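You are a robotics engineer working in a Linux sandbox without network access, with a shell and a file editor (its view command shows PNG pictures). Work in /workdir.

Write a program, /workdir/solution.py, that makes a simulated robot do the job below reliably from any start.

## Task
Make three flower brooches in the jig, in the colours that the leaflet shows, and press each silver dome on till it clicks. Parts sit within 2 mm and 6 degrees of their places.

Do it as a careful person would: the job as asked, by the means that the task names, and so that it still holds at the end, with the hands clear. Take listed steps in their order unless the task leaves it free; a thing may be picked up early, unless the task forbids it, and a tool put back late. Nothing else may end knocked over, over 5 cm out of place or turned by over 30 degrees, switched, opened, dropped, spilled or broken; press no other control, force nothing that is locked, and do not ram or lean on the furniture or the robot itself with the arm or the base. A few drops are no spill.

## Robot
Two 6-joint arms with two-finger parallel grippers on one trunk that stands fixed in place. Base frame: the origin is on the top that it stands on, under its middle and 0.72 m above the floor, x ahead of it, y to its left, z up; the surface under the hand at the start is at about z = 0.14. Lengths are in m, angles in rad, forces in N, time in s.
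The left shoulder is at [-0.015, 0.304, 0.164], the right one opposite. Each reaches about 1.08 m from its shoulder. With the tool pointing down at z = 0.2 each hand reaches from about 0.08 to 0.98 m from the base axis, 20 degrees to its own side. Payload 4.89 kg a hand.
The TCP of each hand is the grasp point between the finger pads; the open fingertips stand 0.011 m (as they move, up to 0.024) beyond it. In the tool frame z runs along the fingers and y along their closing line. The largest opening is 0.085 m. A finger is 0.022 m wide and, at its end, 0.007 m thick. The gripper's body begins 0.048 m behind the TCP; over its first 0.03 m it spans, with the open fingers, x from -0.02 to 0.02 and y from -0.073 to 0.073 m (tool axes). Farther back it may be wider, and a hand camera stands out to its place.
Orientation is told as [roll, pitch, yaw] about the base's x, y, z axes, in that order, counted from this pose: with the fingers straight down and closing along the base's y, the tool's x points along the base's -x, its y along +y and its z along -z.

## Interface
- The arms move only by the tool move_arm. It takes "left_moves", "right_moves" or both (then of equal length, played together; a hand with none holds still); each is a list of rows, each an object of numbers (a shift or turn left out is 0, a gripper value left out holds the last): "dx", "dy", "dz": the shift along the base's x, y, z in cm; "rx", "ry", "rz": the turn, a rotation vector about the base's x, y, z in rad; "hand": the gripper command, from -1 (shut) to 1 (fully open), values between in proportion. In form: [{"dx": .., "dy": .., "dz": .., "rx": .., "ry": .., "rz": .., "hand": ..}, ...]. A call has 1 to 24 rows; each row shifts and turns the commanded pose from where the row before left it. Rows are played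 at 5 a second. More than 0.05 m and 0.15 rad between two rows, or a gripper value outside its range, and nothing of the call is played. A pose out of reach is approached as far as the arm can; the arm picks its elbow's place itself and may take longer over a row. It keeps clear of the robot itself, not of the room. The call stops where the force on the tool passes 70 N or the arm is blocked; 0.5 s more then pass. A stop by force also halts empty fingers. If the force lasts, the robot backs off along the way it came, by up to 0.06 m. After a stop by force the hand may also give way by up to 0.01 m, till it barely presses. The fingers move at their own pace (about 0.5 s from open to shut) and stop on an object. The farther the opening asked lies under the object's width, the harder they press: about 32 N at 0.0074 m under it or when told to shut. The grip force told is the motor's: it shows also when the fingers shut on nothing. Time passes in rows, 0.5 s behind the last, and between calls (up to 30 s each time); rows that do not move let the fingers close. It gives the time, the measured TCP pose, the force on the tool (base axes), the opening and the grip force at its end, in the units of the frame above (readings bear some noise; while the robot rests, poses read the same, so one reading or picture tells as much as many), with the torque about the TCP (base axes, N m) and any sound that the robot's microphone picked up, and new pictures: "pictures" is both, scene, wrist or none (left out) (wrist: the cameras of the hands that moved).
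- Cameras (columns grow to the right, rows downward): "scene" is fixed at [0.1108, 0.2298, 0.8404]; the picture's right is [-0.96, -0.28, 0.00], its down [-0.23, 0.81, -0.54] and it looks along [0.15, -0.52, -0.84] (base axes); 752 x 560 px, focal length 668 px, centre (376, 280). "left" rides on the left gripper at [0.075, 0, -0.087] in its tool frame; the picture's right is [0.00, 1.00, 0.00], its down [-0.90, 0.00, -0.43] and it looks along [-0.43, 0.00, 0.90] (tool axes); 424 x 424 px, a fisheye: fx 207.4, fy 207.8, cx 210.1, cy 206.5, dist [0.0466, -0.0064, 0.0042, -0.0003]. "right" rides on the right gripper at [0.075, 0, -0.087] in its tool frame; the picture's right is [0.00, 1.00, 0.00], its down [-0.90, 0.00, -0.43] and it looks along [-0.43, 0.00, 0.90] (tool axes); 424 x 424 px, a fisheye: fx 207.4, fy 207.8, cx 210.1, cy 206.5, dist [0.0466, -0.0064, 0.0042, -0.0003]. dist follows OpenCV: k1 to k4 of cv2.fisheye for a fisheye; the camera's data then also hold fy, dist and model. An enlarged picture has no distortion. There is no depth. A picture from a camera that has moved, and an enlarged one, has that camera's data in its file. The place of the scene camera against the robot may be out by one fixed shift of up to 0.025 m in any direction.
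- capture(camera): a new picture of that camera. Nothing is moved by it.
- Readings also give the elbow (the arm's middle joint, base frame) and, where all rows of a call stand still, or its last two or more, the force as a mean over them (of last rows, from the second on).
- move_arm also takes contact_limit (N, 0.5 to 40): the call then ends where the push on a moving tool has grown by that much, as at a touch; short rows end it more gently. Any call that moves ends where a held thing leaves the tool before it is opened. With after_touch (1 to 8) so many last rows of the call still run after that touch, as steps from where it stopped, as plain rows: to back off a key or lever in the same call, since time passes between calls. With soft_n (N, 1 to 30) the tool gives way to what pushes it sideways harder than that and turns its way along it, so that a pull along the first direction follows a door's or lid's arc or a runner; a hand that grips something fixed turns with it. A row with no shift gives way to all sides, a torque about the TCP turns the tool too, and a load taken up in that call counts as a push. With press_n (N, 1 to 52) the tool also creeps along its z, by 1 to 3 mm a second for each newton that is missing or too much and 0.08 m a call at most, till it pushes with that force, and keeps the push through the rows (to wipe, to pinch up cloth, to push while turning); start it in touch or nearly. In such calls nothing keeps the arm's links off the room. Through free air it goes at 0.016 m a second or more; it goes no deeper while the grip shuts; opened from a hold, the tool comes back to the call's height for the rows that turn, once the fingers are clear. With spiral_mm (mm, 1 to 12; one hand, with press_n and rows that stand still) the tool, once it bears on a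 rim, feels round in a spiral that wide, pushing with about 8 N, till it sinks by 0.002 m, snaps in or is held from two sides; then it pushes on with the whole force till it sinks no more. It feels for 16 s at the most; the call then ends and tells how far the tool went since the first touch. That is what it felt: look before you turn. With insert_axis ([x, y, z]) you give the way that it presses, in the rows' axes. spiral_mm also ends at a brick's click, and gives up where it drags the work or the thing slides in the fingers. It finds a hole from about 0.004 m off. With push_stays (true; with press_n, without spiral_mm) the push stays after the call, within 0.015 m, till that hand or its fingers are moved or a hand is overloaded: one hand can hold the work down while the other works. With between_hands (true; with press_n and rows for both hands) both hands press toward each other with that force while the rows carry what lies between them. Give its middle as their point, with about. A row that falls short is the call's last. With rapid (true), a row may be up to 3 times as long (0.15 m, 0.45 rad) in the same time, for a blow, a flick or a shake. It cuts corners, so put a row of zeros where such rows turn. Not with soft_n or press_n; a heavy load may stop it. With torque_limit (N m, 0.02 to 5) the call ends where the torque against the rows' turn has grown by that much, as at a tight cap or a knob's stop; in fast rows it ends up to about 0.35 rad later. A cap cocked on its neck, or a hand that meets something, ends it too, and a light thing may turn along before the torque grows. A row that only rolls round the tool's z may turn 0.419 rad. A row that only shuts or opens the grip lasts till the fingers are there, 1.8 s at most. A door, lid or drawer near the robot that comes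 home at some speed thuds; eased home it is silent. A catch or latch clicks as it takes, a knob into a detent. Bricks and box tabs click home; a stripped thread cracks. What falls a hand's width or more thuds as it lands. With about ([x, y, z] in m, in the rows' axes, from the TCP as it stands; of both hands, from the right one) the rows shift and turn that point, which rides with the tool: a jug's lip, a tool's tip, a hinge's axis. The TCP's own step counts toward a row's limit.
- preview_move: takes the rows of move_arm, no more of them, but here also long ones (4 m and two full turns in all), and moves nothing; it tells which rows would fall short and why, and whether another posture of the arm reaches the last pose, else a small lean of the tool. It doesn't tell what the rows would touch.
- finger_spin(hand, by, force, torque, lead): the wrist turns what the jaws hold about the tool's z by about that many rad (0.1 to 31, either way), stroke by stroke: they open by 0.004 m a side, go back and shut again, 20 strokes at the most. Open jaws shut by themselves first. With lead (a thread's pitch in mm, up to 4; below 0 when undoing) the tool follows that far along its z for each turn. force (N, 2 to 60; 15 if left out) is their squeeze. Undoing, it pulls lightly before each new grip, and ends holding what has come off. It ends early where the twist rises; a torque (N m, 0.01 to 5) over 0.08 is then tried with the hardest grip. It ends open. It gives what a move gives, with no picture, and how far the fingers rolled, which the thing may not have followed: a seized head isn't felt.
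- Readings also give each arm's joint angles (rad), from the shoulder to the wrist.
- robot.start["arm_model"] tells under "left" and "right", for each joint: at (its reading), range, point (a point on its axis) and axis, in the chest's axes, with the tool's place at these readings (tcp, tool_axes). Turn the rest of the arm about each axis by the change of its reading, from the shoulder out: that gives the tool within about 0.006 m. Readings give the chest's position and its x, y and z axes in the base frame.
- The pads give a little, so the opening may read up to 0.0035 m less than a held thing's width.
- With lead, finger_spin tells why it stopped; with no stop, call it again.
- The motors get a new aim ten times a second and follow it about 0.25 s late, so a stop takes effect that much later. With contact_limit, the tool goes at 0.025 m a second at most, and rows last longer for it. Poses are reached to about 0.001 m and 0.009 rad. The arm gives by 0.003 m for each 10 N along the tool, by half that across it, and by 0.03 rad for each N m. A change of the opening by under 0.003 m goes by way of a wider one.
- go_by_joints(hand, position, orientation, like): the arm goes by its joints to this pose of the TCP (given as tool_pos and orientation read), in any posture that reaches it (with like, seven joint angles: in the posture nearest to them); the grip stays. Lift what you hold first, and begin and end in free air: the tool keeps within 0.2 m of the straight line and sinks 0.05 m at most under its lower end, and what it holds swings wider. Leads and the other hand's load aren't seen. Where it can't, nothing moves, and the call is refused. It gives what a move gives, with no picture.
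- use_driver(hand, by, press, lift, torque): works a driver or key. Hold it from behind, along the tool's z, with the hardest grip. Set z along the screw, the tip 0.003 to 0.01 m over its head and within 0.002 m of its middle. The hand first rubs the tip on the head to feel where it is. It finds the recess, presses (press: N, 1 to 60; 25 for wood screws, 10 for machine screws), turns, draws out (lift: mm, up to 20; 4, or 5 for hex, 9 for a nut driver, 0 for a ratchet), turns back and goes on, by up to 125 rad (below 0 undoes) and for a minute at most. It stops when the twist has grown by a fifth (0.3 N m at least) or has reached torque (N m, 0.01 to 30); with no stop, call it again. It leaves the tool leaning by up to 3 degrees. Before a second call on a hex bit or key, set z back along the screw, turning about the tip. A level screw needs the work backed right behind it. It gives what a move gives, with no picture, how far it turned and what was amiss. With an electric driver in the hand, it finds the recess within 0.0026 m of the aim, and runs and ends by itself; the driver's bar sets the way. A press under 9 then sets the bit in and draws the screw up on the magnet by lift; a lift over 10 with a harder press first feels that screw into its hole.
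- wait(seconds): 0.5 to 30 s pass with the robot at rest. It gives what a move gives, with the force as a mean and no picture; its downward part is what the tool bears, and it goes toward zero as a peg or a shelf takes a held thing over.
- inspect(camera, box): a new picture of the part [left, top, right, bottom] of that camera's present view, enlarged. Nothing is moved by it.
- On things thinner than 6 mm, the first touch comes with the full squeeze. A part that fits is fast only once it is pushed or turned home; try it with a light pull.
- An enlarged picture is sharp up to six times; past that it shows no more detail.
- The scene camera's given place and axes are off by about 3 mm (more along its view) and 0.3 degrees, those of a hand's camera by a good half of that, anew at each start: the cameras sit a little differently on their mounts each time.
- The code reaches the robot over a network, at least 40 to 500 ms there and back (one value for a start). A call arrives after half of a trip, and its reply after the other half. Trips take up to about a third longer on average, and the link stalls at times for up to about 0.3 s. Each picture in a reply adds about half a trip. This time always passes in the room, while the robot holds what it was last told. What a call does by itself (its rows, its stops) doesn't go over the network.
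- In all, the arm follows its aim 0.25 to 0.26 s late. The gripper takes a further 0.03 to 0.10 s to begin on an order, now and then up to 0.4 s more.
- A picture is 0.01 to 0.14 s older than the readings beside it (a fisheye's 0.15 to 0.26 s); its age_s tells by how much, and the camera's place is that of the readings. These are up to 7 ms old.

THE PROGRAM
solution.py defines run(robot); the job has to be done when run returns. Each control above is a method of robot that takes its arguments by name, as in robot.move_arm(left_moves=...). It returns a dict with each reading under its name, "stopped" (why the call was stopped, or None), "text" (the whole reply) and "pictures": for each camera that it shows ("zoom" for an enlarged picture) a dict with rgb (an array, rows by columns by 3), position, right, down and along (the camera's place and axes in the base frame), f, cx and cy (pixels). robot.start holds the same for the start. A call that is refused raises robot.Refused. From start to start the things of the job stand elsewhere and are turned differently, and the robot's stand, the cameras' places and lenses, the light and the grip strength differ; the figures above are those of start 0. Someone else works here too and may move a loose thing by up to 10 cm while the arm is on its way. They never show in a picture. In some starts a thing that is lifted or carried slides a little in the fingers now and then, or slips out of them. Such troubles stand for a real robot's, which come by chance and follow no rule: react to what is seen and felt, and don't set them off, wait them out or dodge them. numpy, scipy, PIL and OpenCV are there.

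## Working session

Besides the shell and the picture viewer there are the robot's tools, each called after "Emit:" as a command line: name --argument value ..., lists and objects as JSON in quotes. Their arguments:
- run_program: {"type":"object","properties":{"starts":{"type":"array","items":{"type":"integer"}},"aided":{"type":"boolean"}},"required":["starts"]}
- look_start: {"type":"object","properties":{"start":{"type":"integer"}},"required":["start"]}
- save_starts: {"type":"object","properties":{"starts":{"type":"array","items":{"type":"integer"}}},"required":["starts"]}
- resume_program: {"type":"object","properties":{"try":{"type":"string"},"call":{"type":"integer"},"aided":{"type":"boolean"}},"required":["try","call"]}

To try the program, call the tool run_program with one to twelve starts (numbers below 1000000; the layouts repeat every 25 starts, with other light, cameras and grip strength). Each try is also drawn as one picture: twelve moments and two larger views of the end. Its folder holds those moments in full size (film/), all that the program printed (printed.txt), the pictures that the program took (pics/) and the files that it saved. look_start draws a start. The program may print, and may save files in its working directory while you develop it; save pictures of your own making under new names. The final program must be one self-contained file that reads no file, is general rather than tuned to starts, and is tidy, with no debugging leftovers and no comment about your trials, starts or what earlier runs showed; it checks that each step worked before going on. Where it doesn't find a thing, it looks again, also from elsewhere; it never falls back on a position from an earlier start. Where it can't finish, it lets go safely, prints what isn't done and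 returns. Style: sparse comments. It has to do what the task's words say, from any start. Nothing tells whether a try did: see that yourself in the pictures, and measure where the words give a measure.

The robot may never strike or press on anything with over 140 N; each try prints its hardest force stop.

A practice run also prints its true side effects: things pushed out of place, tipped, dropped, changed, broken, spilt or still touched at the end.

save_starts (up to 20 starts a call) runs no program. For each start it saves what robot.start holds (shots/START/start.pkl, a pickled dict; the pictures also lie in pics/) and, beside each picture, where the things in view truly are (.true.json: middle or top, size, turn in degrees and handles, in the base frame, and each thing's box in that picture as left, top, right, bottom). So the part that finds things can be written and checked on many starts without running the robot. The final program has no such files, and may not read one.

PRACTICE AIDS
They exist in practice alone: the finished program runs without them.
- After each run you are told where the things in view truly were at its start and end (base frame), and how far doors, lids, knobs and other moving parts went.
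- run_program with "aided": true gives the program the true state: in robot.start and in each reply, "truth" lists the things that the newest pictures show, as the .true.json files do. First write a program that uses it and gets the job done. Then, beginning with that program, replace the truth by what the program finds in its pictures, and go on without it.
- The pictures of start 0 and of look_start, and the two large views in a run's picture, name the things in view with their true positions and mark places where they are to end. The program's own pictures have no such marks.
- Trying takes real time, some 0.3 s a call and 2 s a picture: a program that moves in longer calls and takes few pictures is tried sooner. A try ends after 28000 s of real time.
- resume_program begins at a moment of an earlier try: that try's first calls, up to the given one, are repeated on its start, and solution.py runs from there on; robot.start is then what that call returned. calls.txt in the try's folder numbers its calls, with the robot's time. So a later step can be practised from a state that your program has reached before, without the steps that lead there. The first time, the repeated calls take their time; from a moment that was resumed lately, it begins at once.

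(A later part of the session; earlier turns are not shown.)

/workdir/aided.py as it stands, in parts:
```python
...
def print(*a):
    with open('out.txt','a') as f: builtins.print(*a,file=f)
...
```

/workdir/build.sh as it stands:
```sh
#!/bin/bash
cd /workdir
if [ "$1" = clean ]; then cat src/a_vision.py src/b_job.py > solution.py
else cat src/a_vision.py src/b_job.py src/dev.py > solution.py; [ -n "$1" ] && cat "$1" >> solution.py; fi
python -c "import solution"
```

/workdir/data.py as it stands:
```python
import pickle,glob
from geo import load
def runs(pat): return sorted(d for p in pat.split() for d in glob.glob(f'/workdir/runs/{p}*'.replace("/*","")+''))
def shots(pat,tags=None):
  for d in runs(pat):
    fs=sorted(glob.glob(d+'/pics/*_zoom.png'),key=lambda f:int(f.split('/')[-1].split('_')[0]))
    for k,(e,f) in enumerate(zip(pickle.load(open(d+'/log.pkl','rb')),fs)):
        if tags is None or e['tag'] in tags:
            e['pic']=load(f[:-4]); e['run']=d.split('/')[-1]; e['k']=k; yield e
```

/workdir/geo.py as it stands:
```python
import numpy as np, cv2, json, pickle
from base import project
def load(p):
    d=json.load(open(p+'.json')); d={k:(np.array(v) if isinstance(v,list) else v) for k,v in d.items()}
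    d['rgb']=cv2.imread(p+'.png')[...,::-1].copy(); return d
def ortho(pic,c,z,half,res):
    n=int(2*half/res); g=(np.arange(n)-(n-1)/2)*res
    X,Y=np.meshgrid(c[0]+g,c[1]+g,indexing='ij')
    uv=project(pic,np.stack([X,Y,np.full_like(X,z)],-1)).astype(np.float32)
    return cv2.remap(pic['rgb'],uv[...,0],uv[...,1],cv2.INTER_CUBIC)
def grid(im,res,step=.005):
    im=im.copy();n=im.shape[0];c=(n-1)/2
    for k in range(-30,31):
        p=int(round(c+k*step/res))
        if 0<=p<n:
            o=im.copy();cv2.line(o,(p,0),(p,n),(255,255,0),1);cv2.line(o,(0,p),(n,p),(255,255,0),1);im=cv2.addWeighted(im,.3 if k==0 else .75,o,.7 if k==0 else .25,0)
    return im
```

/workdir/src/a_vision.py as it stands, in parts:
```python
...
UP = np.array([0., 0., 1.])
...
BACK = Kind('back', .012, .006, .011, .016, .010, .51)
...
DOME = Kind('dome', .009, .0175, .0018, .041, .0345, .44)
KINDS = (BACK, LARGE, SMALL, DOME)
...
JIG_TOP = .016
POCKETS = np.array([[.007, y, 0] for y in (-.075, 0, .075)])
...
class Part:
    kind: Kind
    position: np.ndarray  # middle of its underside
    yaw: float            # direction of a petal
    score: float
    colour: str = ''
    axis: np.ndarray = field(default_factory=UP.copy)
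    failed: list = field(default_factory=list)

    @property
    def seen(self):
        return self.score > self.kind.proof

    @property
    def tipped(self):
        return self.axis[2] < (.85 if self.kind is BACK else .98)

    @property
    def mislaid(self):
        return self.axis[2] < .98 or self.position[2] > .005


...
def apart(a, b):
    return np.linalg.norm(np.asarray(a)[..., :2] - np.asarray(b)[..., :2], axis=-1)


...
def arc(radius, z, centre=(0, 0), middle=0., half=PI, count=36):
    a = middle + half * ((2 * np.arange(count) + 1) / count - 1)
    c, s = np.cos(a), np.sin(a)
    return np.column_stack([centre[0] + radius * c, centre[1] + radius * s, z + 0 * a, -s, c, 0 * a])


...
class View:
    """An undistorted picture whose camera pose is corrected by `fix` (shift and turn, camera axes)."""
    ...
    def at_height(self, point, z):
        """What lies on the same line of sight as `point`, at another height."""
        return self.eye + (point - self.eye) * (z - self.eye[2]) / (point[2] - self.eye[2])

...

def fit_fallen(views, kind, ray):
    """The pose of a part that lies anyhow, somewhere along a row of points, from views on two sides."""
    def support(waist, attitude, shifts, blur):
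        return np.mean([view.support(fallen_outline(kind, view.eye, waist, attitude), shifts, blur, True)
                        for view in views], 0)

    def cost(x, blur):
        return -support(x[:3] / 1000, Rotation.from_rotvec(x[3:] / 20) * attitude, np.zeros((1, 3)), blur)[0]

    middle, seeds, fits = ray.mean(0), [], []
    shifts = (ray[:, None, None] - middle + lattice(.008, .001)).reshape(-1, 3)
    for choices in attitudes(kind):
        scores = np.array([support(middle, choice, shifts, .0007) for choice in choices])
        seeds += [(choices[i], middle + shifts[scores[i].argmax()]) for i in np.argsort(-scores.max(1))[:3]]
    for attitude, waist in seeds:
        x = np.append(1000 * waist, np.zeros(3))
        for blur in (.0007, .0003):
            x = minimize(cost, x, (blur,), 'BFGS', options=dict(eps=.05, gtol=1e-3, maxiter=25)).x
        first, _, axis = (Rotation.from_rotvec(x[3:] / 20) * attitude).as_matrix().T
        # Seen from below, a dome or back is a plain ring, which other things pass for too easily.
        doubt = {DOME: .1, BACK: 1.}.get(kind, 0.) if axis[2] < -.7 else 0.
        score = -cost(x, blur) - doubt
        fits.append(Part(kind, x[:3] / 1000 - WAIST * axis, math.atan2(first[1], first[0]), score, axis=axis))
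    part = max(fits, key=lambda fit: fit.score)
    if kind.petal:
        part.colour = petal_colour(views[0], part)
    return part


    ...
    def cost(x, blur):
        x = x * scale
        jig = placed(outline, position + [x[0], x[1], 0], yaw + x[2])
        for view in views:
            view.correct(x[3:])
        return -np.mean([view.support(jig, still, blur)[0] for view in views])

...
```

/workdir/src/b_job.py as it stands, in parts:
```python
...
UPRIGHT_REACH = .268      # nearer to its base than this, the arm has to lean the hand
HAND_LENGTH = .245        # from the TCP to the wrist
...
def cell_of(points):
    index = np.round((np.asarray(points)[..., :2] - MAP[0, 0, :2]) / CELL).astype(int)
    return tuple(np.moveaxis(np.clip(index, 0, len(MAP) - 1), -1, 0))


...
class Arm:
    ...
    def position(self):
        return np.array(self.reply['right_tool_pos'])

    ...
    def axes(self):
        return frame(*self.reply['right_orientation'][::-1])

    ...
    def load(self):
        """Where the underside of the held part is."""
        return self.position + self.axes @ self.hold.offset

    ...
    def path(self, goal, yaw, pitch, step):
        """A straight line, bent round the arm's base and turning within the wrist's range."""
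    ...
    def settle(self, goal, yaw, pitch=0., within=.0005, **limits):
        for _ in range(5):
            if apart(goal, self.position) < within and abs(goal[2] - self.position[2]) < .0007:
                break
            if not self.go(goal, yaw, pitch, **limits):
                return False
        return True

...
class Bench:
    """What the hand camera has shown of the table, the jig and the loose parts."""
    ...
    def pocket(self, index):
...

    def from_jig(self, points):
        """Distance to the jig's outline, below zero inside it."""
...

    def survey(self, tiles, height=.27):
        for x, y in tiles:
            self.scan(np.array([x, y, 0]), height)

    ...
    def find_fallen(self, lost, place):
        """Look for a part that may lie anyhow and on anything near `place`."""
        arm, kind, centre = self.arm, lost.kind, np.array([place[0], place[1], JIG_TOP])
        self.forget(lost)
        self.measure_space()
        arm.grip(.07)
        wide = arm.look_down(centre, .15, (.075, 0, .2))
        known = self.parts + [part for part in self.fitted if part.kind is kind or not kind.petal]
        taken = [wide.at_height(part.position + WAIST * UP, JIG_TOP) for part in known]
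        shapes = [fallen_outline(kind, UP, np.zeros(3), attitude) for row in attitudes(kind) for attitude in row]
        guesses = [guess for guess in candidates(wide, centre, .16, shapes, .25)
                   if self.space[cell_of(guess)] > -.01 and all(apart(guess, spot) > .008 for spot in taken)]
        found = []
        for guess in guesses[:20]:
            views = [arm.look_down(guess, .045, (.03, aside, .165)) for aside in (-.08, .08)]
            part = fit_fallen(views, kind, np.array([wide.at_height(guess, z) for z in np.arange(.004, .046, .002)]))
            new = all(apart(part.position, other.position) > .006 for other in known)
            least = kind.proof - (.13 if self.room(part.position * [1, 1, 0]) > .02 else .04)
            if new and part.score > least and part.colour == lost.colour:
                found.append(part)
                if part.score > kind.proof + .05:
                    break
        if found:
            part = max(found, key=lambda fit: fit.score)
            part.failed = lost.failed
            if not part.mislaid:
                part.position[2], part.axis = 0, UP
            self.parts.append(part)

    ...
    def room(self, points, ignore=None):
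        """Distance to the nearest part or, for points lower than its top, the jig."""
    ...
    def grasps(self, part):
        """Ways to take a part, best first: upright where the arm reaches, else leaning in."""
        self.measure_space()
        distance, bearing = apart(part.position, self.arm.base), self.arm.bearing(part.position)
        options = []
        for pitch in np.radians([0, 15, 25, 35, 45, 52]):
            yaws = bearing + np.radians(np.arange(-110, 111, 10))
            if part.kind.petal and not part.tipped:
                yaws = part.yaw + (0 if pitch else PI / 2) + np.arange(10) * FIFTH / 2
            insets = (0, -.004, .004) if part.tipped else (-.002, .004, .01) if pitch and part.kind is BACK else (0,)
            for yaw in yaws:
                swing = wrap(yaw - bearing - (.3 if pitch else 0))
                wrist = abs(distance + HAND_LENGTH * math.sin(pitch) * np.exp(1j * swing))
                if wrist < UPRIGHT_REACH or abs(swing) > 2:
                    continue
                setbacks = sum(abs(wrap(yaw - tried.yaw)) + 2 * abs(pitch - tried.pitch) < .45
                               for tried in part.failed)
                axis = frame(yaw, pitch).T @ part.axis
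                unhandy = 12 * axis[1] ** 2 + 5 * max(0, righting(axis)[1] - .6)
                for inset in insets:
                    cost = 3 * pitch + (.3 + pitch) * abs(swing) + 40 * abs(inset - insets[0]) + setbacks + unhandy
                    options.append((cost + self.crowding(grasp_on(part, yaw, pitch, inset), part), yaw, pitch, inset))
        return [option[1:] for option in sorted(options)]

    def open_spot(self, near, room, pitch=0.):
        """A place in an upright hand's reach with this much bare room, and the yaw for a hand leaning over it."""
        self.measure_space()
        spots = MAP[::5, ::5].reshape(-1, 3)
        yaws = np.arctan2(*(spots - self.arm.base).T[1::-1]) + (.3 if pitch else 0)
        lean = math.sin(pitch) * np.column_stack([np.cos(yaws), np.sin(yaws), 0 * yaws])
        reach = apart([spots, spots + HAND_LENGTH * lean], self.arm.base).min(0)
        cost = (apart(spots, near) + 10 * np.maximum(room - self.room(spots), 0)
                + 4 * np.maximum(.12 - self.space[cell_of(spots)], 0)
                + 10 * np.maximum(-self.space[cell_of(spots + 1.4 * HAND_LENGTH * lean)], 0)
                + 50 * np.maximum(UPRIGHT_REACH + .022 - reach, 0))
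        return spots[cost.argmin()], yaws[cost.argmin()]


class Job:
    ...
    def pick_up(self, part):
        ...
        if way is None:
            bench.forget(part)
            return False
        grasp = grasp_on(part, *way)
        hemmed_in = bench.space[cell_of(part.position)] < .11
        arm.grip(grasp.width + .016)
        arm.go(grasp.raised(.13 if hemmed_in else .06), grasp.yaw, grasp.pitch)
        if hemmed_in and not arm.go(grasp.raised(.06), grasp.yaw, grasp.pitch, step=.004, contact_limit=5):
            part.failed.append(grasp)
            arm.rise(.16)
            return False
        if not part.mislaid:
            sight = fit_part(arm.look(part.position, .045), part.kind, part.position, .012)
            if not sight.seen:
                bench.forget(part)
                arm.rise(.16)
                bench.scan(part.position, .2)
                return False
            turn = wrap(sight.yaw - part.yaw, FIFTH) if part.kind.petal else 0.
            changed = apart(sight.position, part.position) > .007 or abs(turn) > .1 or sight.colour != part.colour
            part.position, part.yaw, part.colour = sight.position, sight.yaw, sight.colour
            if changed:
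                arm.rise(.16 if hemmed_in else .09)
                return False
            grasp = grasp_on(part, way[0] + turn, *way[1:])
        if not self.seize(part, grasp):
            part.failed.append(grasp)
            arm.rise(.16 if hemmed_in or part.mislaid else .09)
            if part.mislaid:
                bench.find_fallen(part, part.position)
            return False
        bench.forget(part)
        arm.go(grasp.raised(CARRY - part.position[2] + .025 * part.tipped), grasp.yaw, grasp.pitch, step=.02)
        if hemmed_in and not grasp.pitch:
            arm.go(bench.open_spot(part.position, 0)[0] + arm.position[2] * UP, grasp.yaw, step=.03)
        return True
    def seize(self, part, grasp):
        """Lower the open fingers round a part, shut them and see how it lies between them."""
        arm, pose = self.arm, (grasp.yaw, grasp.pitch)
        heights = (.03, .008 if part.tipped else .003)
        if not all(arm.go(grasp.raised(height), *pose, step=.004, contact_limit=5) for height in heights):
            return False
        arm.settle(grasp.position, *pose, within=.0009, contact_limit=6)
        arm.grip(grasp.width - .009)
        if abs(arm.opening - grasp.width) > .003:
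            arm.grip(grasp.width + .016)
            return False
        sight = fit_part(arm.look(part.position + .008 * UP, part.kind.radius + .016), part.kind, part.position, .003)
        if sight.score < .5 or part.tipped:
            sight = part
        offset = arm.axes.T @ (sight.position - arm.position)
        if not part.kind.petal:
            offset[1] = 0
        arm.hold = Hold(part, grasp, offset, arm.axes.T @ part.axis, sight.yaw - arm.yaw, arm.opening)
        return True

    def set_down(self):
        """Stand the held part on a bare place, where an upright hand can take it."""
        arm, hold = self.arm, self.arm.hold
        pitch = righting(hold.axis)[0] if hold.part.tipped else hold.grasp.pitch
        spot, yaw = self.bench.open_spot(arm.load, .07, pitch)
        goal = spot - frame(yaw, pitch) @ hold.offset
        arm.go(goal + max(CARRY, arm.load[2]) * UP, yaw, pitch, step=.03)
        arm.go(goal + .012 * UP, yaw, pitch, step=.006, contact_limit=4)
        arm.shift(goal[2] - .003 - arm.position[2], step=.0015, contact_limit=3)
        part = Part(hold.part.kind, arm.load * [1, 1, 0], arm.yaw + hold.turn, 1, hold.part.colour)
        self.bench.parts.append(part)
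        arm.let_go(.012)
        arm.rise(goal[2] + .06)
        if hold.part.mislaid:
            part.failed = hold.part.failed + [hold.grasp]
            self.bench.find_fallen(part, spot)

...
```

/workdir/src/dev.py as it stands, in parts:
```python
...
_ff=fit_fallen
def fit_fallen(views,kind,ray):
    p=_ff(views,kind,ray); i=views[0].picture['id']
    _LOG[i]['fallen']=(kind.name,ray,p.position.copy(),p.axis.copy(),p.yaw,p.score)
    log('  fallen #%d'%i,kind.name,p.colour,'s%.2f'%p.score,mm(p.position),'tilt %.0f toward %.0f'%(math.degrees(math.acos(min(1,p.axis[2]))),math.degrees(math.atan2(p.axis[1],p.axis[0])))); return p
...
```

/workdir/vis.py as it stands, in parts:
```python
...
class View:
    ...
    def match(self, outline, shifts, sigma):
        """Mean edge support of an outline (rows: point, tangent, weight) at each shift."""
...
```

```bash
cd /workdir; python - <<'E'
def sub(f,a,b,n=1):
    s=open(f).read(); assert s.count(a)==n,(a,s.count(a)); open(f,'w').write(s.replace(a,b))
A,B='src/a_vision.py','src/b_job.py'
# plausibility inside the fit
sub(A,'''def fit_fallen(views, kind, ray):
    """The pose of a part that lies anyhow, somewhere along a row of points, from views on two sides."""''',
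'''def fit_fallen(views, kind, ray, floor):
    """The pose of a part that lies anyhow on the `floor`, along a row of points, from views on two sides."""''')
sub(A,'''        first, _, axis = (Rotation.from_rotvec(x[3:] / 20) * attitude).as_matrix().T
        # Seen from below, a dome or back is a plain ring, which other things pass for too easily.
        doubt = {DOME: .1, BACK: 1.}.get(kind, 0.) if axis[2] < -.7 else 0.
        score = -cost(x, blur) - doubt
''','''        axes = (Rotation.from_rotvec(x[3:] / 20) * attitude).as_matrix()
        first, _, axis = axes.T
        rim = x[:3] / 1000 + arc(.9 * kind.radius, 0)[:, :3] @ axes.T
        sunken = (floor(rim) - rim[:, 2]).max() > .006
        # Seen from below, a dome or back is a plain ring, which other things pass for too easily.
        doubt = {DOME: .1, BACK: 1.}.get(kind, 0.) if axis[2] < -.7 else 0.
        score = -cost(x, blur) - doubt - sunken
''')
sub(B,'''            part = fit_fallen(views, kind, np.array([wide.at_height(guess, z) for z in np.arange(.004, .046, .002)]))
''','''            ray = np.array([wide.at_height(guess, z) for z in np.arange(.004, .046, .002)])
            part = fit_fallen(views, kind, ray, self.floor)
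''')
sub(B,"if part.score > kind.proof + .05:","if part.score > kind.proof + .08:")
sub(B,'''    def survey(self, tiles''','''    def floor(self, points):
        """The height of the table or jig under these points."""
        in_pocket = np.any([apart(points, self.pocket(index)) < .016 for index in range(len(POCKETS))], 0)
        return (self.from_jig(points) < -.003) * np.where(in_pocket, BACK.seat, JIG_TOP)

    def survey(self, tiles''')
# seize: never shut the fingers while they stand on something
sub(B,'''        arm.settle(grasp.position, *pose, within=.0009, contact_limit=6)
''','''        arm.settle(grasp.position, *pose, within=.0009, contact_limit=6)
        if arm.position[2] > grasp.position[2] + .003:
            return False
''')
sub(B,'''        if not self.seize(part, grasp):
            part.failed.append(grasp)
''','''        part.failed.append(grasp)
        if not self.seize(part, grasp):
''')
sub(B,"part.failed = hold.part.failed + [hold.grasp]","part.failed = hold.part.failed")
sub(B,'''            insets = (0, -.004, .004) if part.tipped else (-.002, .004, .01) if pitch and part.kind is BACK else (0,)
''','''            insets = (-.002, .004, .01) if pitch and part.kind is BACK else (0,)
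            if part.tipped:
                insets = (.004, 0, -.004) if pitch and part.kind is DOME else (0, .004, -.004)
''')
sub(B,'''        lean = math.sin(pitch) * np.column_stack([np.cos(yaws), np.sin(yaws), 0 * yaws])
        reach = apart([spots, spots + HAND_LENGTH * lean], self.arm.base).min(0)
''','''        outward = np.column_stack([np.cos(yaws), np.sin(yaws), 0 * yaws])
        reach = apart([spots, spots + HAND_LENGTH * math.sin(pitch) * outward], self.arm.base).min(0)
        overhang = spots + 1.4 * HAND_LENGTH * abs(math.sin(pitch)) * outward
''')
sub(B,'''                + 10 * np.maximum(-self.space[cell_of(spots + 1.4 * HAND_LENGTH * lean)], 0)
                + 50 * np.maximum(UPRIGHT_REACH + .022 - reach, 0))
''','''                + 10 * np.maximum(-self.space[cell_of(overhang)], 0)
                + 50 * np.maximum(UPRIGHT_REACH + .022 - reach, 0))
        if pitch < -.4:
            camera = spots - .13 * outward
            cost += 10 * np.maximum(.04 - self.room(camera), 0)
''')
import re
for f in (A,B):
    s=open(f).read(); s=re.sub(r'\.failed\b','.tried',s).replace('    failed: list','    tried: list').replace("- tried.yaw)) + 2 * abs(pitch - tried.pitch)","- old.yaw)) + 2 * abs(pitch - old.pitch)").replace("for tried in part.tried","for old in part.tried"); open(f,'w').write(s)
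sub('src/dev.py',"def fit_fallen(views,kind,ray):\n    p=_ff(views,kind,ray)","def fit_fallen(views,kind,ray,fl):\n    p=_ff(views,kind,ray,fl)")
E
grep -n "tried" src/b_job.py; cat src/a_vision.py src/b_job.py > /tmp/sol.py
cat > t25.py <<'E'
import sys,time,re; sys.path.insert(0,'/tmp'); from sol import *
from data import shots
from multiprocessing import Pool
J={}
cases=[]
for run in ('024_start21/','024_start2/','024_start7/','024_start15/'):
    t=open('runs/'+run+'out.txt').read(); m=re.search(r'< find_jig \(True, \[(.*?)\], np.float64\((.*?)\)',t)
    b=Bench.__new__(Bench); b.jig=np.array(eval(m[1]))/1000; b.jig_yaw=float(m[2])
    log=__import__('pickle').load(open('runs/'+run+'log.pkl','rb'))
    ks=[k for k,e in enumerate(log) if 'fallen' in e and e['fallen'][5]>.39 and k<(165 if '21' in run else 235)]
    from geo import load; import glob
    fs=sorted(glob.glob('runs/'+run+'pics/*_zoom.png'),key=lambda f:int(f.split('/')[-1].split('_')[0]))
    for k in ks: cases.append((run,k,b,log[k],fs[k:k+2]))
def one(c):
    run,k,b,e,fs=c; name,ray,pos,axis,yaw,s=e['fallen']; kind=[x for x in KINDS if x.name==name][0]
    p=fit_fallen([View(load(f[:-4]),e['fix']) for f in fs],kind,ray,b.floor)
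    T=lambda a:round(math.degrees(math.acos(min(1,a[2]))))
    return '%s%d %s %.2f t%d %s -> %.2f t%d'%(run[9:],k,name,s,T(axis),np.round(1000*(pos-b.jig)).astype(int),p.score,T(p.axis))
if __name__=='__main__':
    cv2.setNumThreads(1); print(len(cases),flush=True)
    for o in Pool(2).imap(one,cases): print(o,flush=True)
E
timeout 560 python t25.py
```

```text
309:            part.tried = lost.tried
428:                               for old in part.tried)
497:                     if part.kind is kind and part.colour == colour and len(part.tried) < 8]
505:        """Take a part after a close look; False if it has to be tried again."""
516:            part.tried.append(grasp)
533:        part.tried.append(grasp)
581:            part.tried = hold.part.tried
73
21/52 back 0.63 t1 [ 74 -32  -3] -> 0.63 t1
21/59 back 0.47 t132 [  6 -76  14] -> 0.42 t22
21/61 back 0.47 t134 [ 6  2 16] -> 0.47 t134
21/63 back 0.65 t1 [ 67 -51  -2] -> 0.65 t1
21/75 back 0.50 t133 [ 6 -2 16] -> 0.50 t133
21/77 back 0.44 t126 [ 5 73 16] -> 0.44 t126
21/79 back 0.64 t1 [-82  72  -2] -> 0.64 t1
21/89 back 0.42 t126 [ 5 74 15] -> 0.42 t126
21/91 back 0.58 t1 [ 77 -50  -4] -> 0.58 t1
21/130 dome 0.42 t1 [13 -7  1] -> 0.36 t114
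21/132 dome 0.40 t42 [ 11 -67  20] -> 0.40 t42
21/134 dome 0.42 t53 [13 60  5] -> 0.38 t8
21/138 dome 0.64 t5 [54 -9 -1] -> 0.64 t5
21/151 dome 0.42 t52 [14 60  3] -> 0.36 t115
21/159 dome 0.51 t98 [-22 100  16] -> 0.16 t176
2/58 back 0.47 t132 [ 5  2 18] -> 0.47 t132
2/60 back 0.66 t0 [ 1 50 15] -> 0.66 t0
2/64 back 0.60 t1 [-75 165  -2] -> 0.60 t1
2/73 back 0.64 t0 [-176  198    0] -> 0.64 t0
2/79 back 0.40 t24 [10 76  9] -> 0.40 t24
2/81 back 0.40 t123 [ 5  3 17] -> 0.40 t123
2/83 back 0.66 t0 [-29  88  15] -> 0.66 t0
2/87 back 0.63 t1 [-75 165  -2] -> 0.63 t1
2/92 back 0.43 t20 [ 9 74  9] -> 0.43 t20
2/96 back 0.43 t112 [-100  180    9] -> 0.43 t112
2/128 back 0.62 t1 [-84 216  -1] -> 0.62 t1
2/139 back 0.64 t1 [-36 128   0] -> 0.64 t1
2/154 large flower 0.76 t22 [46 73 10] -> 0.76 t22
2/158 large flower 0.72 t3 [-14 214  -2] -> 0.72 t3
2/168 large flower 0.83 t1 [  7 196   0] -> 0.83 t1
2/197 dome 0.44 t43 [  9 -15   3] -> 0.41 t2
2/199 dome 0.50 t98 [ -22 -100   16] -> 0.23 t66
2/202 dome 0.61 t1 [ 53 -86  -1] -> 0.61 t1
2/217 dome 0.63 t163 [  39 -119   12] -> 0.63 t163
2/221 dome 0.68 t179 [  -5 -182   12] -> 0.68 t179
2/225 dome 0.75 t178 [ 162 -249   13] -> 0.75 t178
2/229 dome 0.60 t136 [ 155 -235   12] -> 0.60 t136
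2/233 dome 0.42 t96 [ 150 -244   10] -> 0.42 t96
7/51 back 0.64 t0 [ 129 -100   -2] -> 0.64 t0
7/60 back 0.40 t128 [ 5  4 16] -> 0.40 t128
7/78 back 0.51 t116 [ 82 -88  12] -> 0.51 t116
7/96 back 0.67 t1 [ 70 188  -4] -> 0.67 t1
7/107 back 0.66 t0 [-46  31  -3] -> 0.66 t0
7/132 back 0.55 t112 [ 21 135  11] -> 0.55 t112
7/150 back 0.62 t0 [ 48 209  -3] -> 0.62 t0
7/188 dome 0.44 t50 [13 60  4] -> 0.41 t1
7/190 dome 0.48 t46 [-10  -6  17] -> 0.48 t46
7/192 dome 0.44 t98 [-22 -99  13] -> 0.21 t134
7/194 dome 0.50 t44 [-11 -79  17] -> 0.50 t44
7/197 dome 0.50 t45 [-11  -5  18] -> 0.50 t45
7/200 dome 0.42 t42 [13 61  0] -> 0.32 t118
7/202 dome 0.41 t34 [ -2 -59  15] -> 0.41 t34
7/204 dome 0.45 t98 [ -22 -100   13] -> 0.15 t28
7/206 dome 0.51 t98 [-22 101  17] -> 0.24 t52
7/209 dome 0.41 t35 [-2 92 17] -> 0.41 t35
7/211 dome 0.41 t98 [-21 100  11] -> 0.22 t134
7/213 dome 0.48 t44 [-10  71  15] -> 0.48 t44
7/215 dome 0.50 t3 [-63 -28  -2] -> 0.50 t3
7/226 dome 0.44 t43 [13 61  4] -> 0.38 t26
7/230 dome 0.48 t99 [-22 101  15] -> 0.24 t52
7/232 dome 0.42 t98 [ -22 -100   13] -> 0.19 t27
15/51 back 0.69 t0 [ 88 -63  -1] -> 0.69 t0
15/64 back 0.63 t0 [-45  30  -3] -> 0.63 t0
15/75 back 0.61 t1 [-22  85  13] -> 0.61 t1
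15/79 back 0.72 t0 [-136   96   -3] -> 0.72 t0
15/96 large flower 0.85 t0 [116 201  -1] -> 0.85 t0
15/102 large flower 0.82 t1 [ 50 174  -1] -> 0.82 t1
15/127 dome 0.43 t47 [ 10 -15   2] -> 0.36 t26
15/129 dome 0.62 t9 [  65 -112   -1] -> 0.62 t9
15/140 dome 0.44 t48 [12 60  4] -> 0.42 t12
15/146 dome 0.53 t0 [-58  41   2] -> 0.53 t0
15/157 dome 0.39 t42 [ -5 -58  20] -> 0.39 t42
15/161 dome 0.64 t1 [  1 125  -2] -> 0.64 t1
```

```bash
cd /workdir; python - <<'E'
def sub(f,a,b,n=1):
    s=open(f).read(); assert s.count(a)==n,(a,s.count(a)); open(f,'w').write(s.replace(a,b))
A,B='src/a_vision.py','src/b_job.py'
sub(A,'''        rim = x[:3] / 1000 + arc(.9 * kind.radius, 0)[:, :3] @ axes.T
        sunken = (floor(rim) - rim[:, 2]).max() > .006
''','''        extremes = x[:3] / 1000 + np.vstack([arc(.9 * kind.radius, 0)[:, :3], .026 * UP * (kind is BACK)]) @ axes.T
        sunken = (floor(extremes) - extremes[:, 2]).max() > .006
''')
sub(B,'''        """The height of the table or jig under these points."""
        in_pocket = np.any([apart(points, self.pocket(index)) < .016 for index in range(len(POCKETS))], 0)
        return (self.from_jig(points) < -.003) * np.where(in_pocket, BACK.seat, JIG_TOP)
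''','''        """The height of the table, jig or brooch under these points."""
        in_pocket = np.any([apart(points, self.pocket(index)) < .016 for index in range(len(POCKETS))], 0)
        heights = [(self.from_jig(points) < -.003) * np.where(in_pocket, BACK.seat, JIG_TOP)]
        heights += [(apart(points, part.position) < .75 * part.kind.radius) * (part.kind.seat + .008)
                    for part in self.fitted]
        return np.max(heights, 0)
''')
E
(echo 'SEED=2; MODES=[0,1,2,2,3,3,4,4]; DROP=("back","dome")'; cat src/drop.py) > /tmp/x.py; ./build.sh /tmp/x.py; awk 'length>120' src/a_vision.py src/b_job.py
```

```text
(no output)
```

Emit:
run_program --starts '[2,21,7,13]'

```text
start 2: the program ran to its end; ended at 1486 s after 859 calls; force stops 0; side effects: none; picture: runs/025_start2/film.png
truly, at the start (base frame, m): brooch back middle [0.312, -0.144, 0.016], turned -31.0 degrees; large flower button middle [0.416, -0.221, 0.004], turned 19.0 degrees; small flower button middle [0.17, -0.387, 0.004], turned 4.0 degrees; brooch back middle [0.166, -0.136, 0.016], turned 177.0 degrees; large flower button middle [0.445, -0.107, 0.004], turned -178.0 degrees; small flower button middle [0.327, -0.555, 0.004], turned -176.0 degrees; brooch back middle [0.141, -0.184, 0.016], turned -36.0 degrees; large flower button middle [0.139, -0.311, 0.004], turned 70.0 degrees; small flower button middle [0.209, -0.577, 0.004], turned -176.0 degrees; centre dome middle [0.423, -0.353, 0.006], turned -156.0 degrees; centre dome middle [0.476, -0.19, 0.006], turned -73.0 degrees; centre dome middle [0.217, -0.49, 0.006], turned -13.0 degrees; press spindle middle [0.425, 0.095, 0.044], turned 180.0 degrees; thumb nut middle [0.41,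 0.0, 0.008], turned 180.0 degrees; thumb nut middle [0.335, 0.0, 0.008], turned 180.0 degrees; spindle block middle [0.425, 0.095, 0.02], turned -90.0 degrees
truly, at the end (base frame, m): brooch back middle [0.333, -0.43, 0.026], turned -143.0 degrees; large flower button middle [0.334, -0.281, 0.023], turned -21.0 degrees; small flower button middle [0.334, -0.281, 0.031], turned -20.0 degrees; brooch back middle [0.333, -0.28, 0.026], turned -11.0 degrees; large flower button middle [0.333, -0.355, 0.023], turned -164.0 degrees; small flower button middle [0.333, -0.355, 0.031], turned -164.0 degrees; brooch back middle [0.334, -0.355, 0.026], turned -113.0 degrees; large flower button middle [0.334, -0.429, 0.023], turned 56.0 degrees; small flower button middle [0.334, -0.431, 0.031], turned -90.0 degrees; centre dome middle [0.333, -0.43, 0.041], turned -145.0 degrees; centre dome middle [0.333, -0.28, 0.041], turned 107.0 degrees; centre dome middle [0.334, -0.355, 0.041], turned 42.0 degrees; brooch jig middle [0.327, -0.355, 0.008], turned -90.0 degrees; brooch leaflet middle [0.611, -0.32, 0.133], turned -92.0 degrees; press bridge middle [0.42, 0.425, 0.01], turned -90.0 degrees; ram plate middle [0.335, 0.425, 0.006], turned -90.0 degrees
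calls 859 pics 225 cpu 360 layers [4, 4, 4]

start 21: the program ran to its end; ended at 13456 s after 4911 calls; force stops 0; side effects: cp leaflet was pushed out of place; picture: runs/025_start21/film.png
truly, at the start (base frame, m): brooch back middle [0.4, -0.287, 0.016], turned -148.0 degrees; large flower button middle [0.372, -0.095, 0.004], turned -147.0 degrees; small flower button middle [0.236, -0.389, 0.004], turned -107.0 degrees; brooch back middle [0.456, -0.382, 0.016], turned -51.0 degrees; large flower button middle [0.442, -0.191, 0.004], turned -130.0 degrees; small flower button middle [0.134, -0.21, 0.004], turned 103.0 degrees; brooch back middle [0.245, -0.328, 0.016], turned 111.0 degrees; large flower button middle [0.247, -0.069, 0.004], turned 75.0 degrees; small flower button middle [0.33, -0.45, 0.004], turned 23.0 degrees; centre dome middle [0.468, -0.267, 0.006], turned 18.0 degrees; centre dome middle [0.097, -0.314, 0.006], turned 44.0 degrees; centre dome middle [0.343, -0.513, 0.006], turned -95.0 degrees; top chest drawer middle [0.473, -0.87, 0.014], slid to 0.0 (shut 0.0, open 0.313); thumb nut middle [0.41, 0.1, 0.008], turned 180.0 degrees; thumb nut middle [0.335, 0.1, 0.008], turned 180.0 degrees; press spindle middle [0.425, 0.195, 0.044], turned 180.0 degrees
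truly, at the end (base frame, m): brooch back middle [0.334, -0.255, 0.026], turned 178.0 degrees; large flower button middle [0.334, -0.18, 0.023], turned 125.0 degrees; small flower button middle [0.335, -0.182, 0.031], turned -91.0 degrees; brooch back middle [0.334, -0.33, 0.026], turned -47.0 degrees; large flower button middle [0.334, -0.255, 0.023], turned -162.0 degrees; small flower button middle [0.335, -0.254, 0.031], turned 54.0 degrees; brooch back middle [0.335, -0.181, 0.026], turned 66.0 degrees; large flower button middle [0.335, -0.329, 0.023], turned 52.0 degrees; small flower button middle [0.335, -0.33, 0.031], turned -92.0 degrees; centre dome middle [0.358, -0.298, 0.022], turned 5.0 degrees; centre dome middle [0.334, -0.255, 0.041], turned -13.0 degrees; centre dome middle [0.334, -0.33, 0.041], turned -31.0 degrees; brooch jig middle [0.327, -0.255, 0.008], turned -90.0 degrees; brooch leaflet middle [0.614, -0.277, 0.133], turned -92.0 degrees; press leaflet middle [0.618, 0.455, 0.133], turned -90.0 degrees; press bridge middle [0.42, 0.525, 0.01], turned -90.0 degrees
truly, parts that move: top chest drawer slides from 0 (shut) to 313 (open) mm: 0 at the start, 0 to 0 on the way, 0 at the end
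Brooch 3 is not done: its dome could not be fitted.
calls 4911 pics 2518 cpu 8716 layers [4, 4, 3]

start 7: the program ran to its end; ended at 8636 s after 3331 calls; force stops 0; side effects: cp nut1 tipped; cp leaflet was pushed out of place; cp nut1 was pushed out of place; picture: runs/025_start7/film.png
truly, at the start (base frame, m): brooch back middle [0.465, -0.331, 0.016], turned 87.0 degrees; large flower button middle [0.259, -0.014, 0.004], turned -139.0 degrees; small flower button middle [0.235, -0.397, 0.004], turned 38.0 degrees; brooch back middle [0.196, -0.286, 0.016], turned -4.0 degrees; large flower button middle [0.064, -0.121, 0.004], turned -60.0 degrees; small flower button middle [0.462, -0.233, 0.004], turned -93.0 degrees; brooch back middle [0.471, -0.387, 0.016], turned -58.0 degrees; large flower button middle [0.269, 0.073, 0.004], turned 49.0 degrees; small flower button middle [0.195, -0.209, 0.004], turned 11.0 degrees; centre dome middle [0.257, -0.233, 0.006], turned -41.0 degrees; centre dome middle [0.42, -0.162, 0.006], turned 155.0 degrees; centre dome middle [0.332, -0.055, 0.006], turned 63.0 degrees; hand vacuum middle [0.63, -0.819, 0.216], turned -86.0 degrees; top chest drawer middle [0.473, -0.82, 0.014], slid to 0.0 (shut 0.0, open 0.313); brooch leaflet middle [0.616, -0.141, 0.133], turned -92.0 degrees; thumb nut middle [0.41, 0.15, 0.008], turned -180.0 degrees
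truly, at the end (base frame, m): brooch back middle [0.334, -0.28, 0.026], turned 101.0 degrees; large flower button middle [0.333, -0.13, 0.023], turned -163.0 degrees; small flower button middle [0.335, -0.13, 0.031], turned 53.0 degrees; brooch back middle [0.334, -0.204, 0.026], turned -55.0 degrees; large flower button middle [0.333, -0.205, 0.023], turned -164.0 degrees; small flower button middle [0.334, -0.205, 0.031], turned -92.0 degrees; brooch back middle [0.334, -0.13, 0.026], turned -61.0 degrees; large flower button middle [0.335, -0.281, 0.023], turned -20.0 degrees; small flower button middle [0.335, -0.28, 0.031], turned -20.0 degrees; centre dome middle [0.334, -0.204, 0.041], turned -111.0 degrees; centre dome middle [0.334, -0.28, 0.041], turned 117.0 degrees; centre dome middle [0.181, -0.053, 0.006], turned 134.0 degrees; brooch jig middle [0.327, -0.205, 0.008], turned -90.0 degrees; press base middle [0.334, 0.375, 0.068], turned -91.0 degrees; press spindle middle [0.414, 0.25, 0.044], turned 172.0 degrees; press bridge middle [0.42, 0.575, 0.01], turned -90.0 degrees
truly, parts that move: top chest drawer slides from 0 (shut) to 313 (open) mm: 0 at the start, 0 to 0 on the way, 0 at the end
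Brooch 3 is not done: its dome could not be fitted.
calls 3331 pics 1437 cpu 5489 layers [4, 4, 3]

start 13: the program ran to its end; ended at 3728 s after 1478 calls; force stops 0; side effects: cp leaflet was pushed out of place; picture: runs/025_start13/film.png
truly, at the start (base frame, m): brooch back middle [0.251, -0.322, 0.016], turned -79.0 degrees; large flower button middle [0.431, -0.191, 0.004], turned -4.0 degrees; small flower button middle [0.118, -0.214, 0.004], turned 64.0 degrees; brooch back middle [0.082, -0.314, 0.016], turned 162.0 degrees; large flower button middle [0.184, 0.028, 0.004], turned -110.0 degrees; small flower button middle [0.316, -0.49, 0.004], turned 85.0 degrees; brooch back middle [0.371, -0.412, 0.016], turned 17.0 degrees; large flower button middle [0.284, -0.026, 0.004], turned 136.0 degrees; small flower button middle [0.179, -0.51, 0.004], turned -127.0 degrees; centre dome middle [0.239, -0.229, 0.006], turned 60.0 degrees; centre dome middle [0.17, -0.231, 0.006], turned -76.0 degrees; centre dome middle [0.485, -0.036, 0.006], turned -2.0 degrees; top chest drawer middle [0.473, -0.87, 0.014], slid to 0.0 (shut 0.0, open 0.313); thumb nut middle [0.41, 0.1, 0.008], turned -180.0 degrees; thumb nut middle [0.335, 0.1, 0.008], turned -180.0 degrees; hand vacuum middle [0.63, -0.869, 0.216], turned -86.0 degrees
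truly, at the end (base frame, m): brooch back middle [0.333, -0.255, 0.026], turned -101.0 degrees; large flower button middle [0.386, -0.163, 0.004], turned 30.0 degrees; small flower button middle [0.118, -0.214, 0.004], turned 64.0 degrees; brooch back middle [0.346, -0.179, 0.022], turned 90.0 degrees; large flower button middle [0.333, -0.255, 0.023], turned -162.0 degrees; small flower button middle [0.333, -0.254, 0.031], turned 126.0 degrees; brooch back middle [0.335, -0.33, 0.026], turned 10.0 degrees; large flower button middle [0.334, -0.329, 0.023], turned 123.0 degrees; small flower button middle [0.334, -0.33, 0.031], turned -92.0 degrees; centre dome middle [0.335, -0.33, 0.041], turned 75.0 degrees; centre dome middle [0.333, -0.255, 0.041], turned -128.0 degrees; centre dome middle [0.413, 0.03, 0.006], turned -36.0 degrees; brooch jig middle [0.327, -0.255, 0.008], turned -90.0 degrees; press bridge middle [0.42, 0.525, 0.01], turned -90.0 degrees; ram plate middle [0.335, 0.525, 0.006], turned -90.0 degrees; die spring middle [0.25, 0.475, 0.026], turned -90.0 degrees
truly, parts that move: top chest drawer slides from 0 (shut) to 313 (open) mm: 0 at the start, 0 to 0 on the way, 0 at the end
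Brooch 3 is not done: no back was found.
calls 1478 pics 611 cpu 1967 layers [4, 4, 0]
```

```bash
cd /workdir; cat > f.sh <<'E'
#!/bin/bash
# f.sh run from_call min_score
grep -v "  id " runs/$1/out.txt | awk -v c=$2 '{n=substr($2,2)+0} n>=c' | grep -E "fallen #|DROP|LOST|add BLOCK|not done|> add|> seize|< seize|passed|follow|let go|> find_fallen|sits FAIL|fit FAIL" | cut -c8-110 | awk -v m=${3:-.4} '/fallen #/{ match($0,/s0\.[0-9]+|s-[01]\.[0-9]+/); s=substr($0,RSTART+1,RLENGTH-1)+0; if (s<m) {low++; next}} {if(low){printf "(%d low) ", low; low=0}; print}'
E
chmod +x f.sh; grep DROP runs/025_start21/out.txt | tail -2;  c=$(grep DROP runs/025_start21/out.txt | tail -1 | awk '{print substr($2,2)}'); ./f.sh 025_start21 $c .36 | head -50
```

```text
1233.8 c688   DROP mode 1 [333.0, -331.1, 81.1] #209
1557.8 c822   DROP mode 0 [335.2, -255.6, 81.0] #248
c822   DROP mode 0 [335.2, -255.6, 81.0] #248
c824 < fit LOST [335.2, -255.6, 81.0]
c828 < sits FAIL
c828 > find_fallen ('dome', '', [335.2, -255.6])
(3 low) c848   fallen #257 dome  s0.68 [264.4, -226.7, -2.5] tilt 3 toward 178
c848 > add ===== dome 1
c852 > seize (13, 0, [262.6, -227.2, 25.9], 'crowd 0.00')
c858 < seize (True, [262.1, -226.6, 25.9], 0.0176, [-0.3, 0.0, 25.9])
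c867   let go at [335.1, -254.8, 34.5] [0.3, 0.7, -0.3]
c871 > add ===== dome 2
c932 > find_fallen ('dome', '', [430.0, -250.0])
(15 low) c995 > find_fallen ('dome', '', [430.0, 20.0])
(1 low) c1006   fallen #344 dome  s0.37 [258.7, 109.3, 6.2] tilt 116 toward -85
(3 low) c1022 > seize (79, 0, [259.0, 105.3, 25.1], 'crowd 1.63')
c1024 < seize (False, [259.4, 104.5, 45.0], 0.0341, '')
c1025 > find_fallen ('dome', '', [258.7, 109.3])
(12 low) c1076 > add ===== dome 2
c1137 > find_fallen ('dome', '', [430.0, -250.0])
(15 low) c1200 > find_fallen ('dome', '', [430.0, 20.0])
(1 low) c1211   fallen #459 dome  s0.39 [255.4, 104.5, 7.6] tilt 116 toward 25
(3 low) c1227 > seize (20, 0, [259.1, 106.3, 25.1], 'crowd 1.07')
c1229 < seize (False, [258.2, 106.4, 45.1], 0.0337, '')
c1230 > find_fallen ('dome', '', [255.4, 104.5])
(9 low) c1269 > add ===== dome 2
c1328 > find_fallen ('dome', '', [430.0, -250.0])
(14 low) c1387 > find_fallen ('dome', '', [430.0, 20.0])
(1 low) c1398   fallen #564 dome  s0.39 [253.8, 104.9, 8.7] tilt 117 toward 7
(3 low) c1414 > seize (10, 35, [263.2, 106.3, 27.0], 'crowd 0.88')
c1416 < seize (False, [272.1, 107.0, 41.7], 0.0339, '')
c1417 > find_fallen ('dome', '', [253.8, 104.9])
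(12 low) c1468 > add ===== dome 2
c1531 > find_fallen ('dome', '', [430.0, -250.0])
(14 low) c1590 > find_fallen ('dome', '', [430.0, 20.0])
(2 low) c1605 > seize (20, 45, [267.6, 108.4, 25.8], 'crowd 1.38')
c1607 < seize (False, [275.3, 110.8, 35.8], 0.034, '')
c1608 > find_fallen ('dome', '', [255.3, 104.1])
(13 low) c1663 > add ===== dome 2
c1722 > find_fallen ('dome', '', [430.0, -250.0])
(15 low) c1785 > find_fallen ('dome', '', [430.0, 20.0])
(2 low) c1800   fallen #790 dome  s0.41 [252.2, 102.0, 9.4] tilt 117 toward 27
(3 low) c1816 > seize (20, 0, [255.8, 103.8, 25.1], 'crowd 1.06')
c1818 < seize (False, [257.0, 104.6, 45.3], 0.034, '')
c1819 > find_fallen ('dome', '', [252.2, 102.0])
(12 low) c1870 > add ===== dome 2
c1928 > find_fallen ('dome', '', [430.0, -250.0])
(15 low) c1991 > find_fallen ('dome', '', [430.0, 20.0])
(1 low) c2002   fallen #902 dome  s0.37 [255.9, 107.0, 6.4] tilt 116 toward -83
(3 low) c2018 > seize (90, 0, [256.4, 103.0, 25.1], 'crowd 1.72')
c2020 < seize (False, [256.5, 102.8, 45.2], 0.034, '')
c2021 > find_fallen ('dome', '', [255.9, 107.0])
```

```bash
cd /workdir; c=$(grep DROP runs/025_start7/out.txt | tail -1 | awk '{print substr($2,2)}'); ./f.sh 025_start7 $c .36 | head -40; echo; grep DROP runs/025_start13/out.txt;  c=$(grep DROP runs/025_start13/out.txt | sed -n 3p | awk '{print substr($2,2)}'); ./f.sh 025_start13 $c .38 | head -36
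```

```text
c1097   DROP mode 3 [325.4, -126.1, 79.1] #337
c1099 < fit LOST [325.4, -126.1, 79.1]
c1103 < sits FAIL
c1103 > find_fallen ('dome', '', [325.4, -126.1])
(3 low) c1123   fallen #346 dome  s0.44 [184.2, -60.7, 4.7] tilt 91 toward -101
(9 low) c1159 > add ===== dome 2
c1162 > seize (81, 0, [183.3, -65.1, 25.1], 'crowd 0.00')
c1167 < seize (True, [183.5, -65.3, 25.1], 0.0174, [-4.7, 0.0, 20.4])
c1171   let go at [180.2, -60.3, 7.4] [0.4, 1.1, 0.7]
c1173 > find_fallen ('dome', '', [180.0, -60.0])
c1181   fallen #368 dome  s0.50 [181.1, -51.5, -3.2] tilt 2 toward 156
(8 low) c1213 > add ===== dome 2
c1270 > find_fallen ('dome', '', [430.0, -250.0])
(6 low) c1301   fallen #443 dome  s0.37 [345.9, -110.2, 24.1] tilt 43 toward -119
(3 low) c1313 > find_fallen ('dome', '', [430.0, 20.0])
(9 low) c1356   fallen #470 dome  s0.38 [262.4, 158.0, 6.7] tilt 64 toward -168
(5 low) c1380 > seize (11, 0, [258.4, 157.2, 25.7], 'crowd 0.07')
c1382 < seize (False, [258.0, 157.7, 45.1], 0.0342, '')
c1383 > find_fallen ('dome', '', [262.4, 158.0])
(4 low) c1402 > add ===== dome 2
c1445 > find_fallen ('dome', '', [430.0, -250.0])
(16 low) c1512 > find_fallen ('dome', '', [430.0, 20.0])
(4 low) c1535   fallen #563 dome  s0.37 [261.6, 157.2, 6.1] tilt 62 toward -179
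(1 low) c1543 > seize (11, 0, [257.7, 157.2, 25.3], 'crowd 0.27')
c1545 < seize (False, [258.0, 157.1, 45.1], 0.0343, '')
c1546 > find_fallen ('dome', '', [261.6, 157.2])
(6 low) c1573 > add ===== dome 2
c1618 > find_fallen ('dome', '', [430.0, -250.0])
(12 low) c1669 > find_fallen ('dome', '', [430.0, 20.0])
(4 low) c1692   fallen #646 dome  s0.39 [259.8, 156.7, 6.2] tilt 60 toward -177
(2 low) c1704 > seize (11, 0, [255.9, 156.4, 25.5], 'crowd 0.29')
c1706 < seize (False, [255.5, 156.0, 44.9], 0.0345, '')
c1707 > find_fallen ('dome', '', [259.8, 156.7])
(5 low) c1730 > add ===== dome 2
c1773 > find_fallen ('dome', '', [430.0, -250.0])
(10 low) c1816 > find_fallen ('dome', '', [430.0, 20.0])
(4 low) c1839   fallen #723 dome  s0.39 [261.5, 157.2, 8.0] tilt 76 toward -175
(2 low) c1851 > seize (11, 0, [257.1, 156.8, 26.1], 'crowd 0.23')
c1853 < seize (False, [257.7, 157.9, 44.8], 0.0345, '')
c1854 > find_fallen ('dome', '', [261.5, 157.2])

 104.7 c88   DROP mode 0 [333.8, -330.6, 91.0] #51
 208.6 c159   DROP mode 3 [321.3, -243.1, 89.5] #66
 326.1 c238   DROP mode 0 [333.3, -181.1, 90.1] #80
2534.2 c1085   DROP mode 3 [326.9, -309.1, 81.5] #457
3638.2 c1428   DROP mode 3 [316.1, -242.1, 81.1] #596
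c238   DROP mode 0 [333.3, -181.1, 90.1] #80
c240 < fit LOST [333.3, -181.2, 90.1]
c243 < sits FAIL
c243 > find_fallen ('back', '', [333.3, -181.2])
c251   fallen #83 back  s0.41 [333.3, -180.2, 15.9] tilt 90 toward -3
(8 low) c283 > add ===== back 2
c346 > find_fallen ('back', '', [430.0, -250.0])
(1 low) c357   fallen #154 back  s0.39 [333.5, -180.3, 15.8] tilt 91 toward -3
(16 low) c421 > find_fallen ('back', '', [430.0, 20.0])
(6 low) c452   fallen #201 back  s0.38 [393.5, 176.6, 9.7] tilt 76 toward -1
(1 low) c461 > add ===== back 2
c466 > add ===== back 2
c471 > add ===== back 2
c476 > add ===== back 2
c481 > add ===== back 2
c486 > add ===== back 2
c491 > add ===== back 2
c496 > add ===== back 2
c557 > find_fallen ('back', '', [430.0, -250.0])
c564   fallen #254 back  s0.42 [367.7, -178.7, 20.7] tilt 99 toward 180
(1 low) c572   fallen #258 back  s0.40 [333.7, -180.6, 15.2] tilt 92 toward -1
(15 low) c632 > find_fallen ('back', '', [430.0, 20.0])
(9 low) c671 > find_fallen ('back', '', [160.0, 0.0])
(4 low) c690 > find_fallen ('back', '', [160.0, -270.0])
(15 low) c753 > find_fallen ('back', '', [170.0, -550.0])
(20 low) c836 > find_fallen ('back', '', [430.0, -520.0])
(20 low) c919 > add ===== large flower 0
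c924 > seize (405, 0, [283.7, -26.2, 22.0], 'crowd 0.00')
c929 < seize (True, [283.1, -26.1, 22.5], 0.0477, [-0.0, -1.9, 22.5])
c938   let go at [333.9, -331.5, 19.4] [-0.7, 0.5, 1.2]
c942 > add ===== large flower 1
c947 > seize (448, 0, [183.1, 28.6, 22.0], 'crowd 0.00')
c952 < seize (True, [183.5, 28.1, 22.0], 0.0478, [-0.2, -0.8, 22.0])
c962   let go at [333.9, -256.1, 20.0] [-0.2, -0.3, 1.6]
c966 > add ===== small flower 0
c971 > seize (17, 35, [186.9, -508.0, 26.0], 'crowd 1.35')
```

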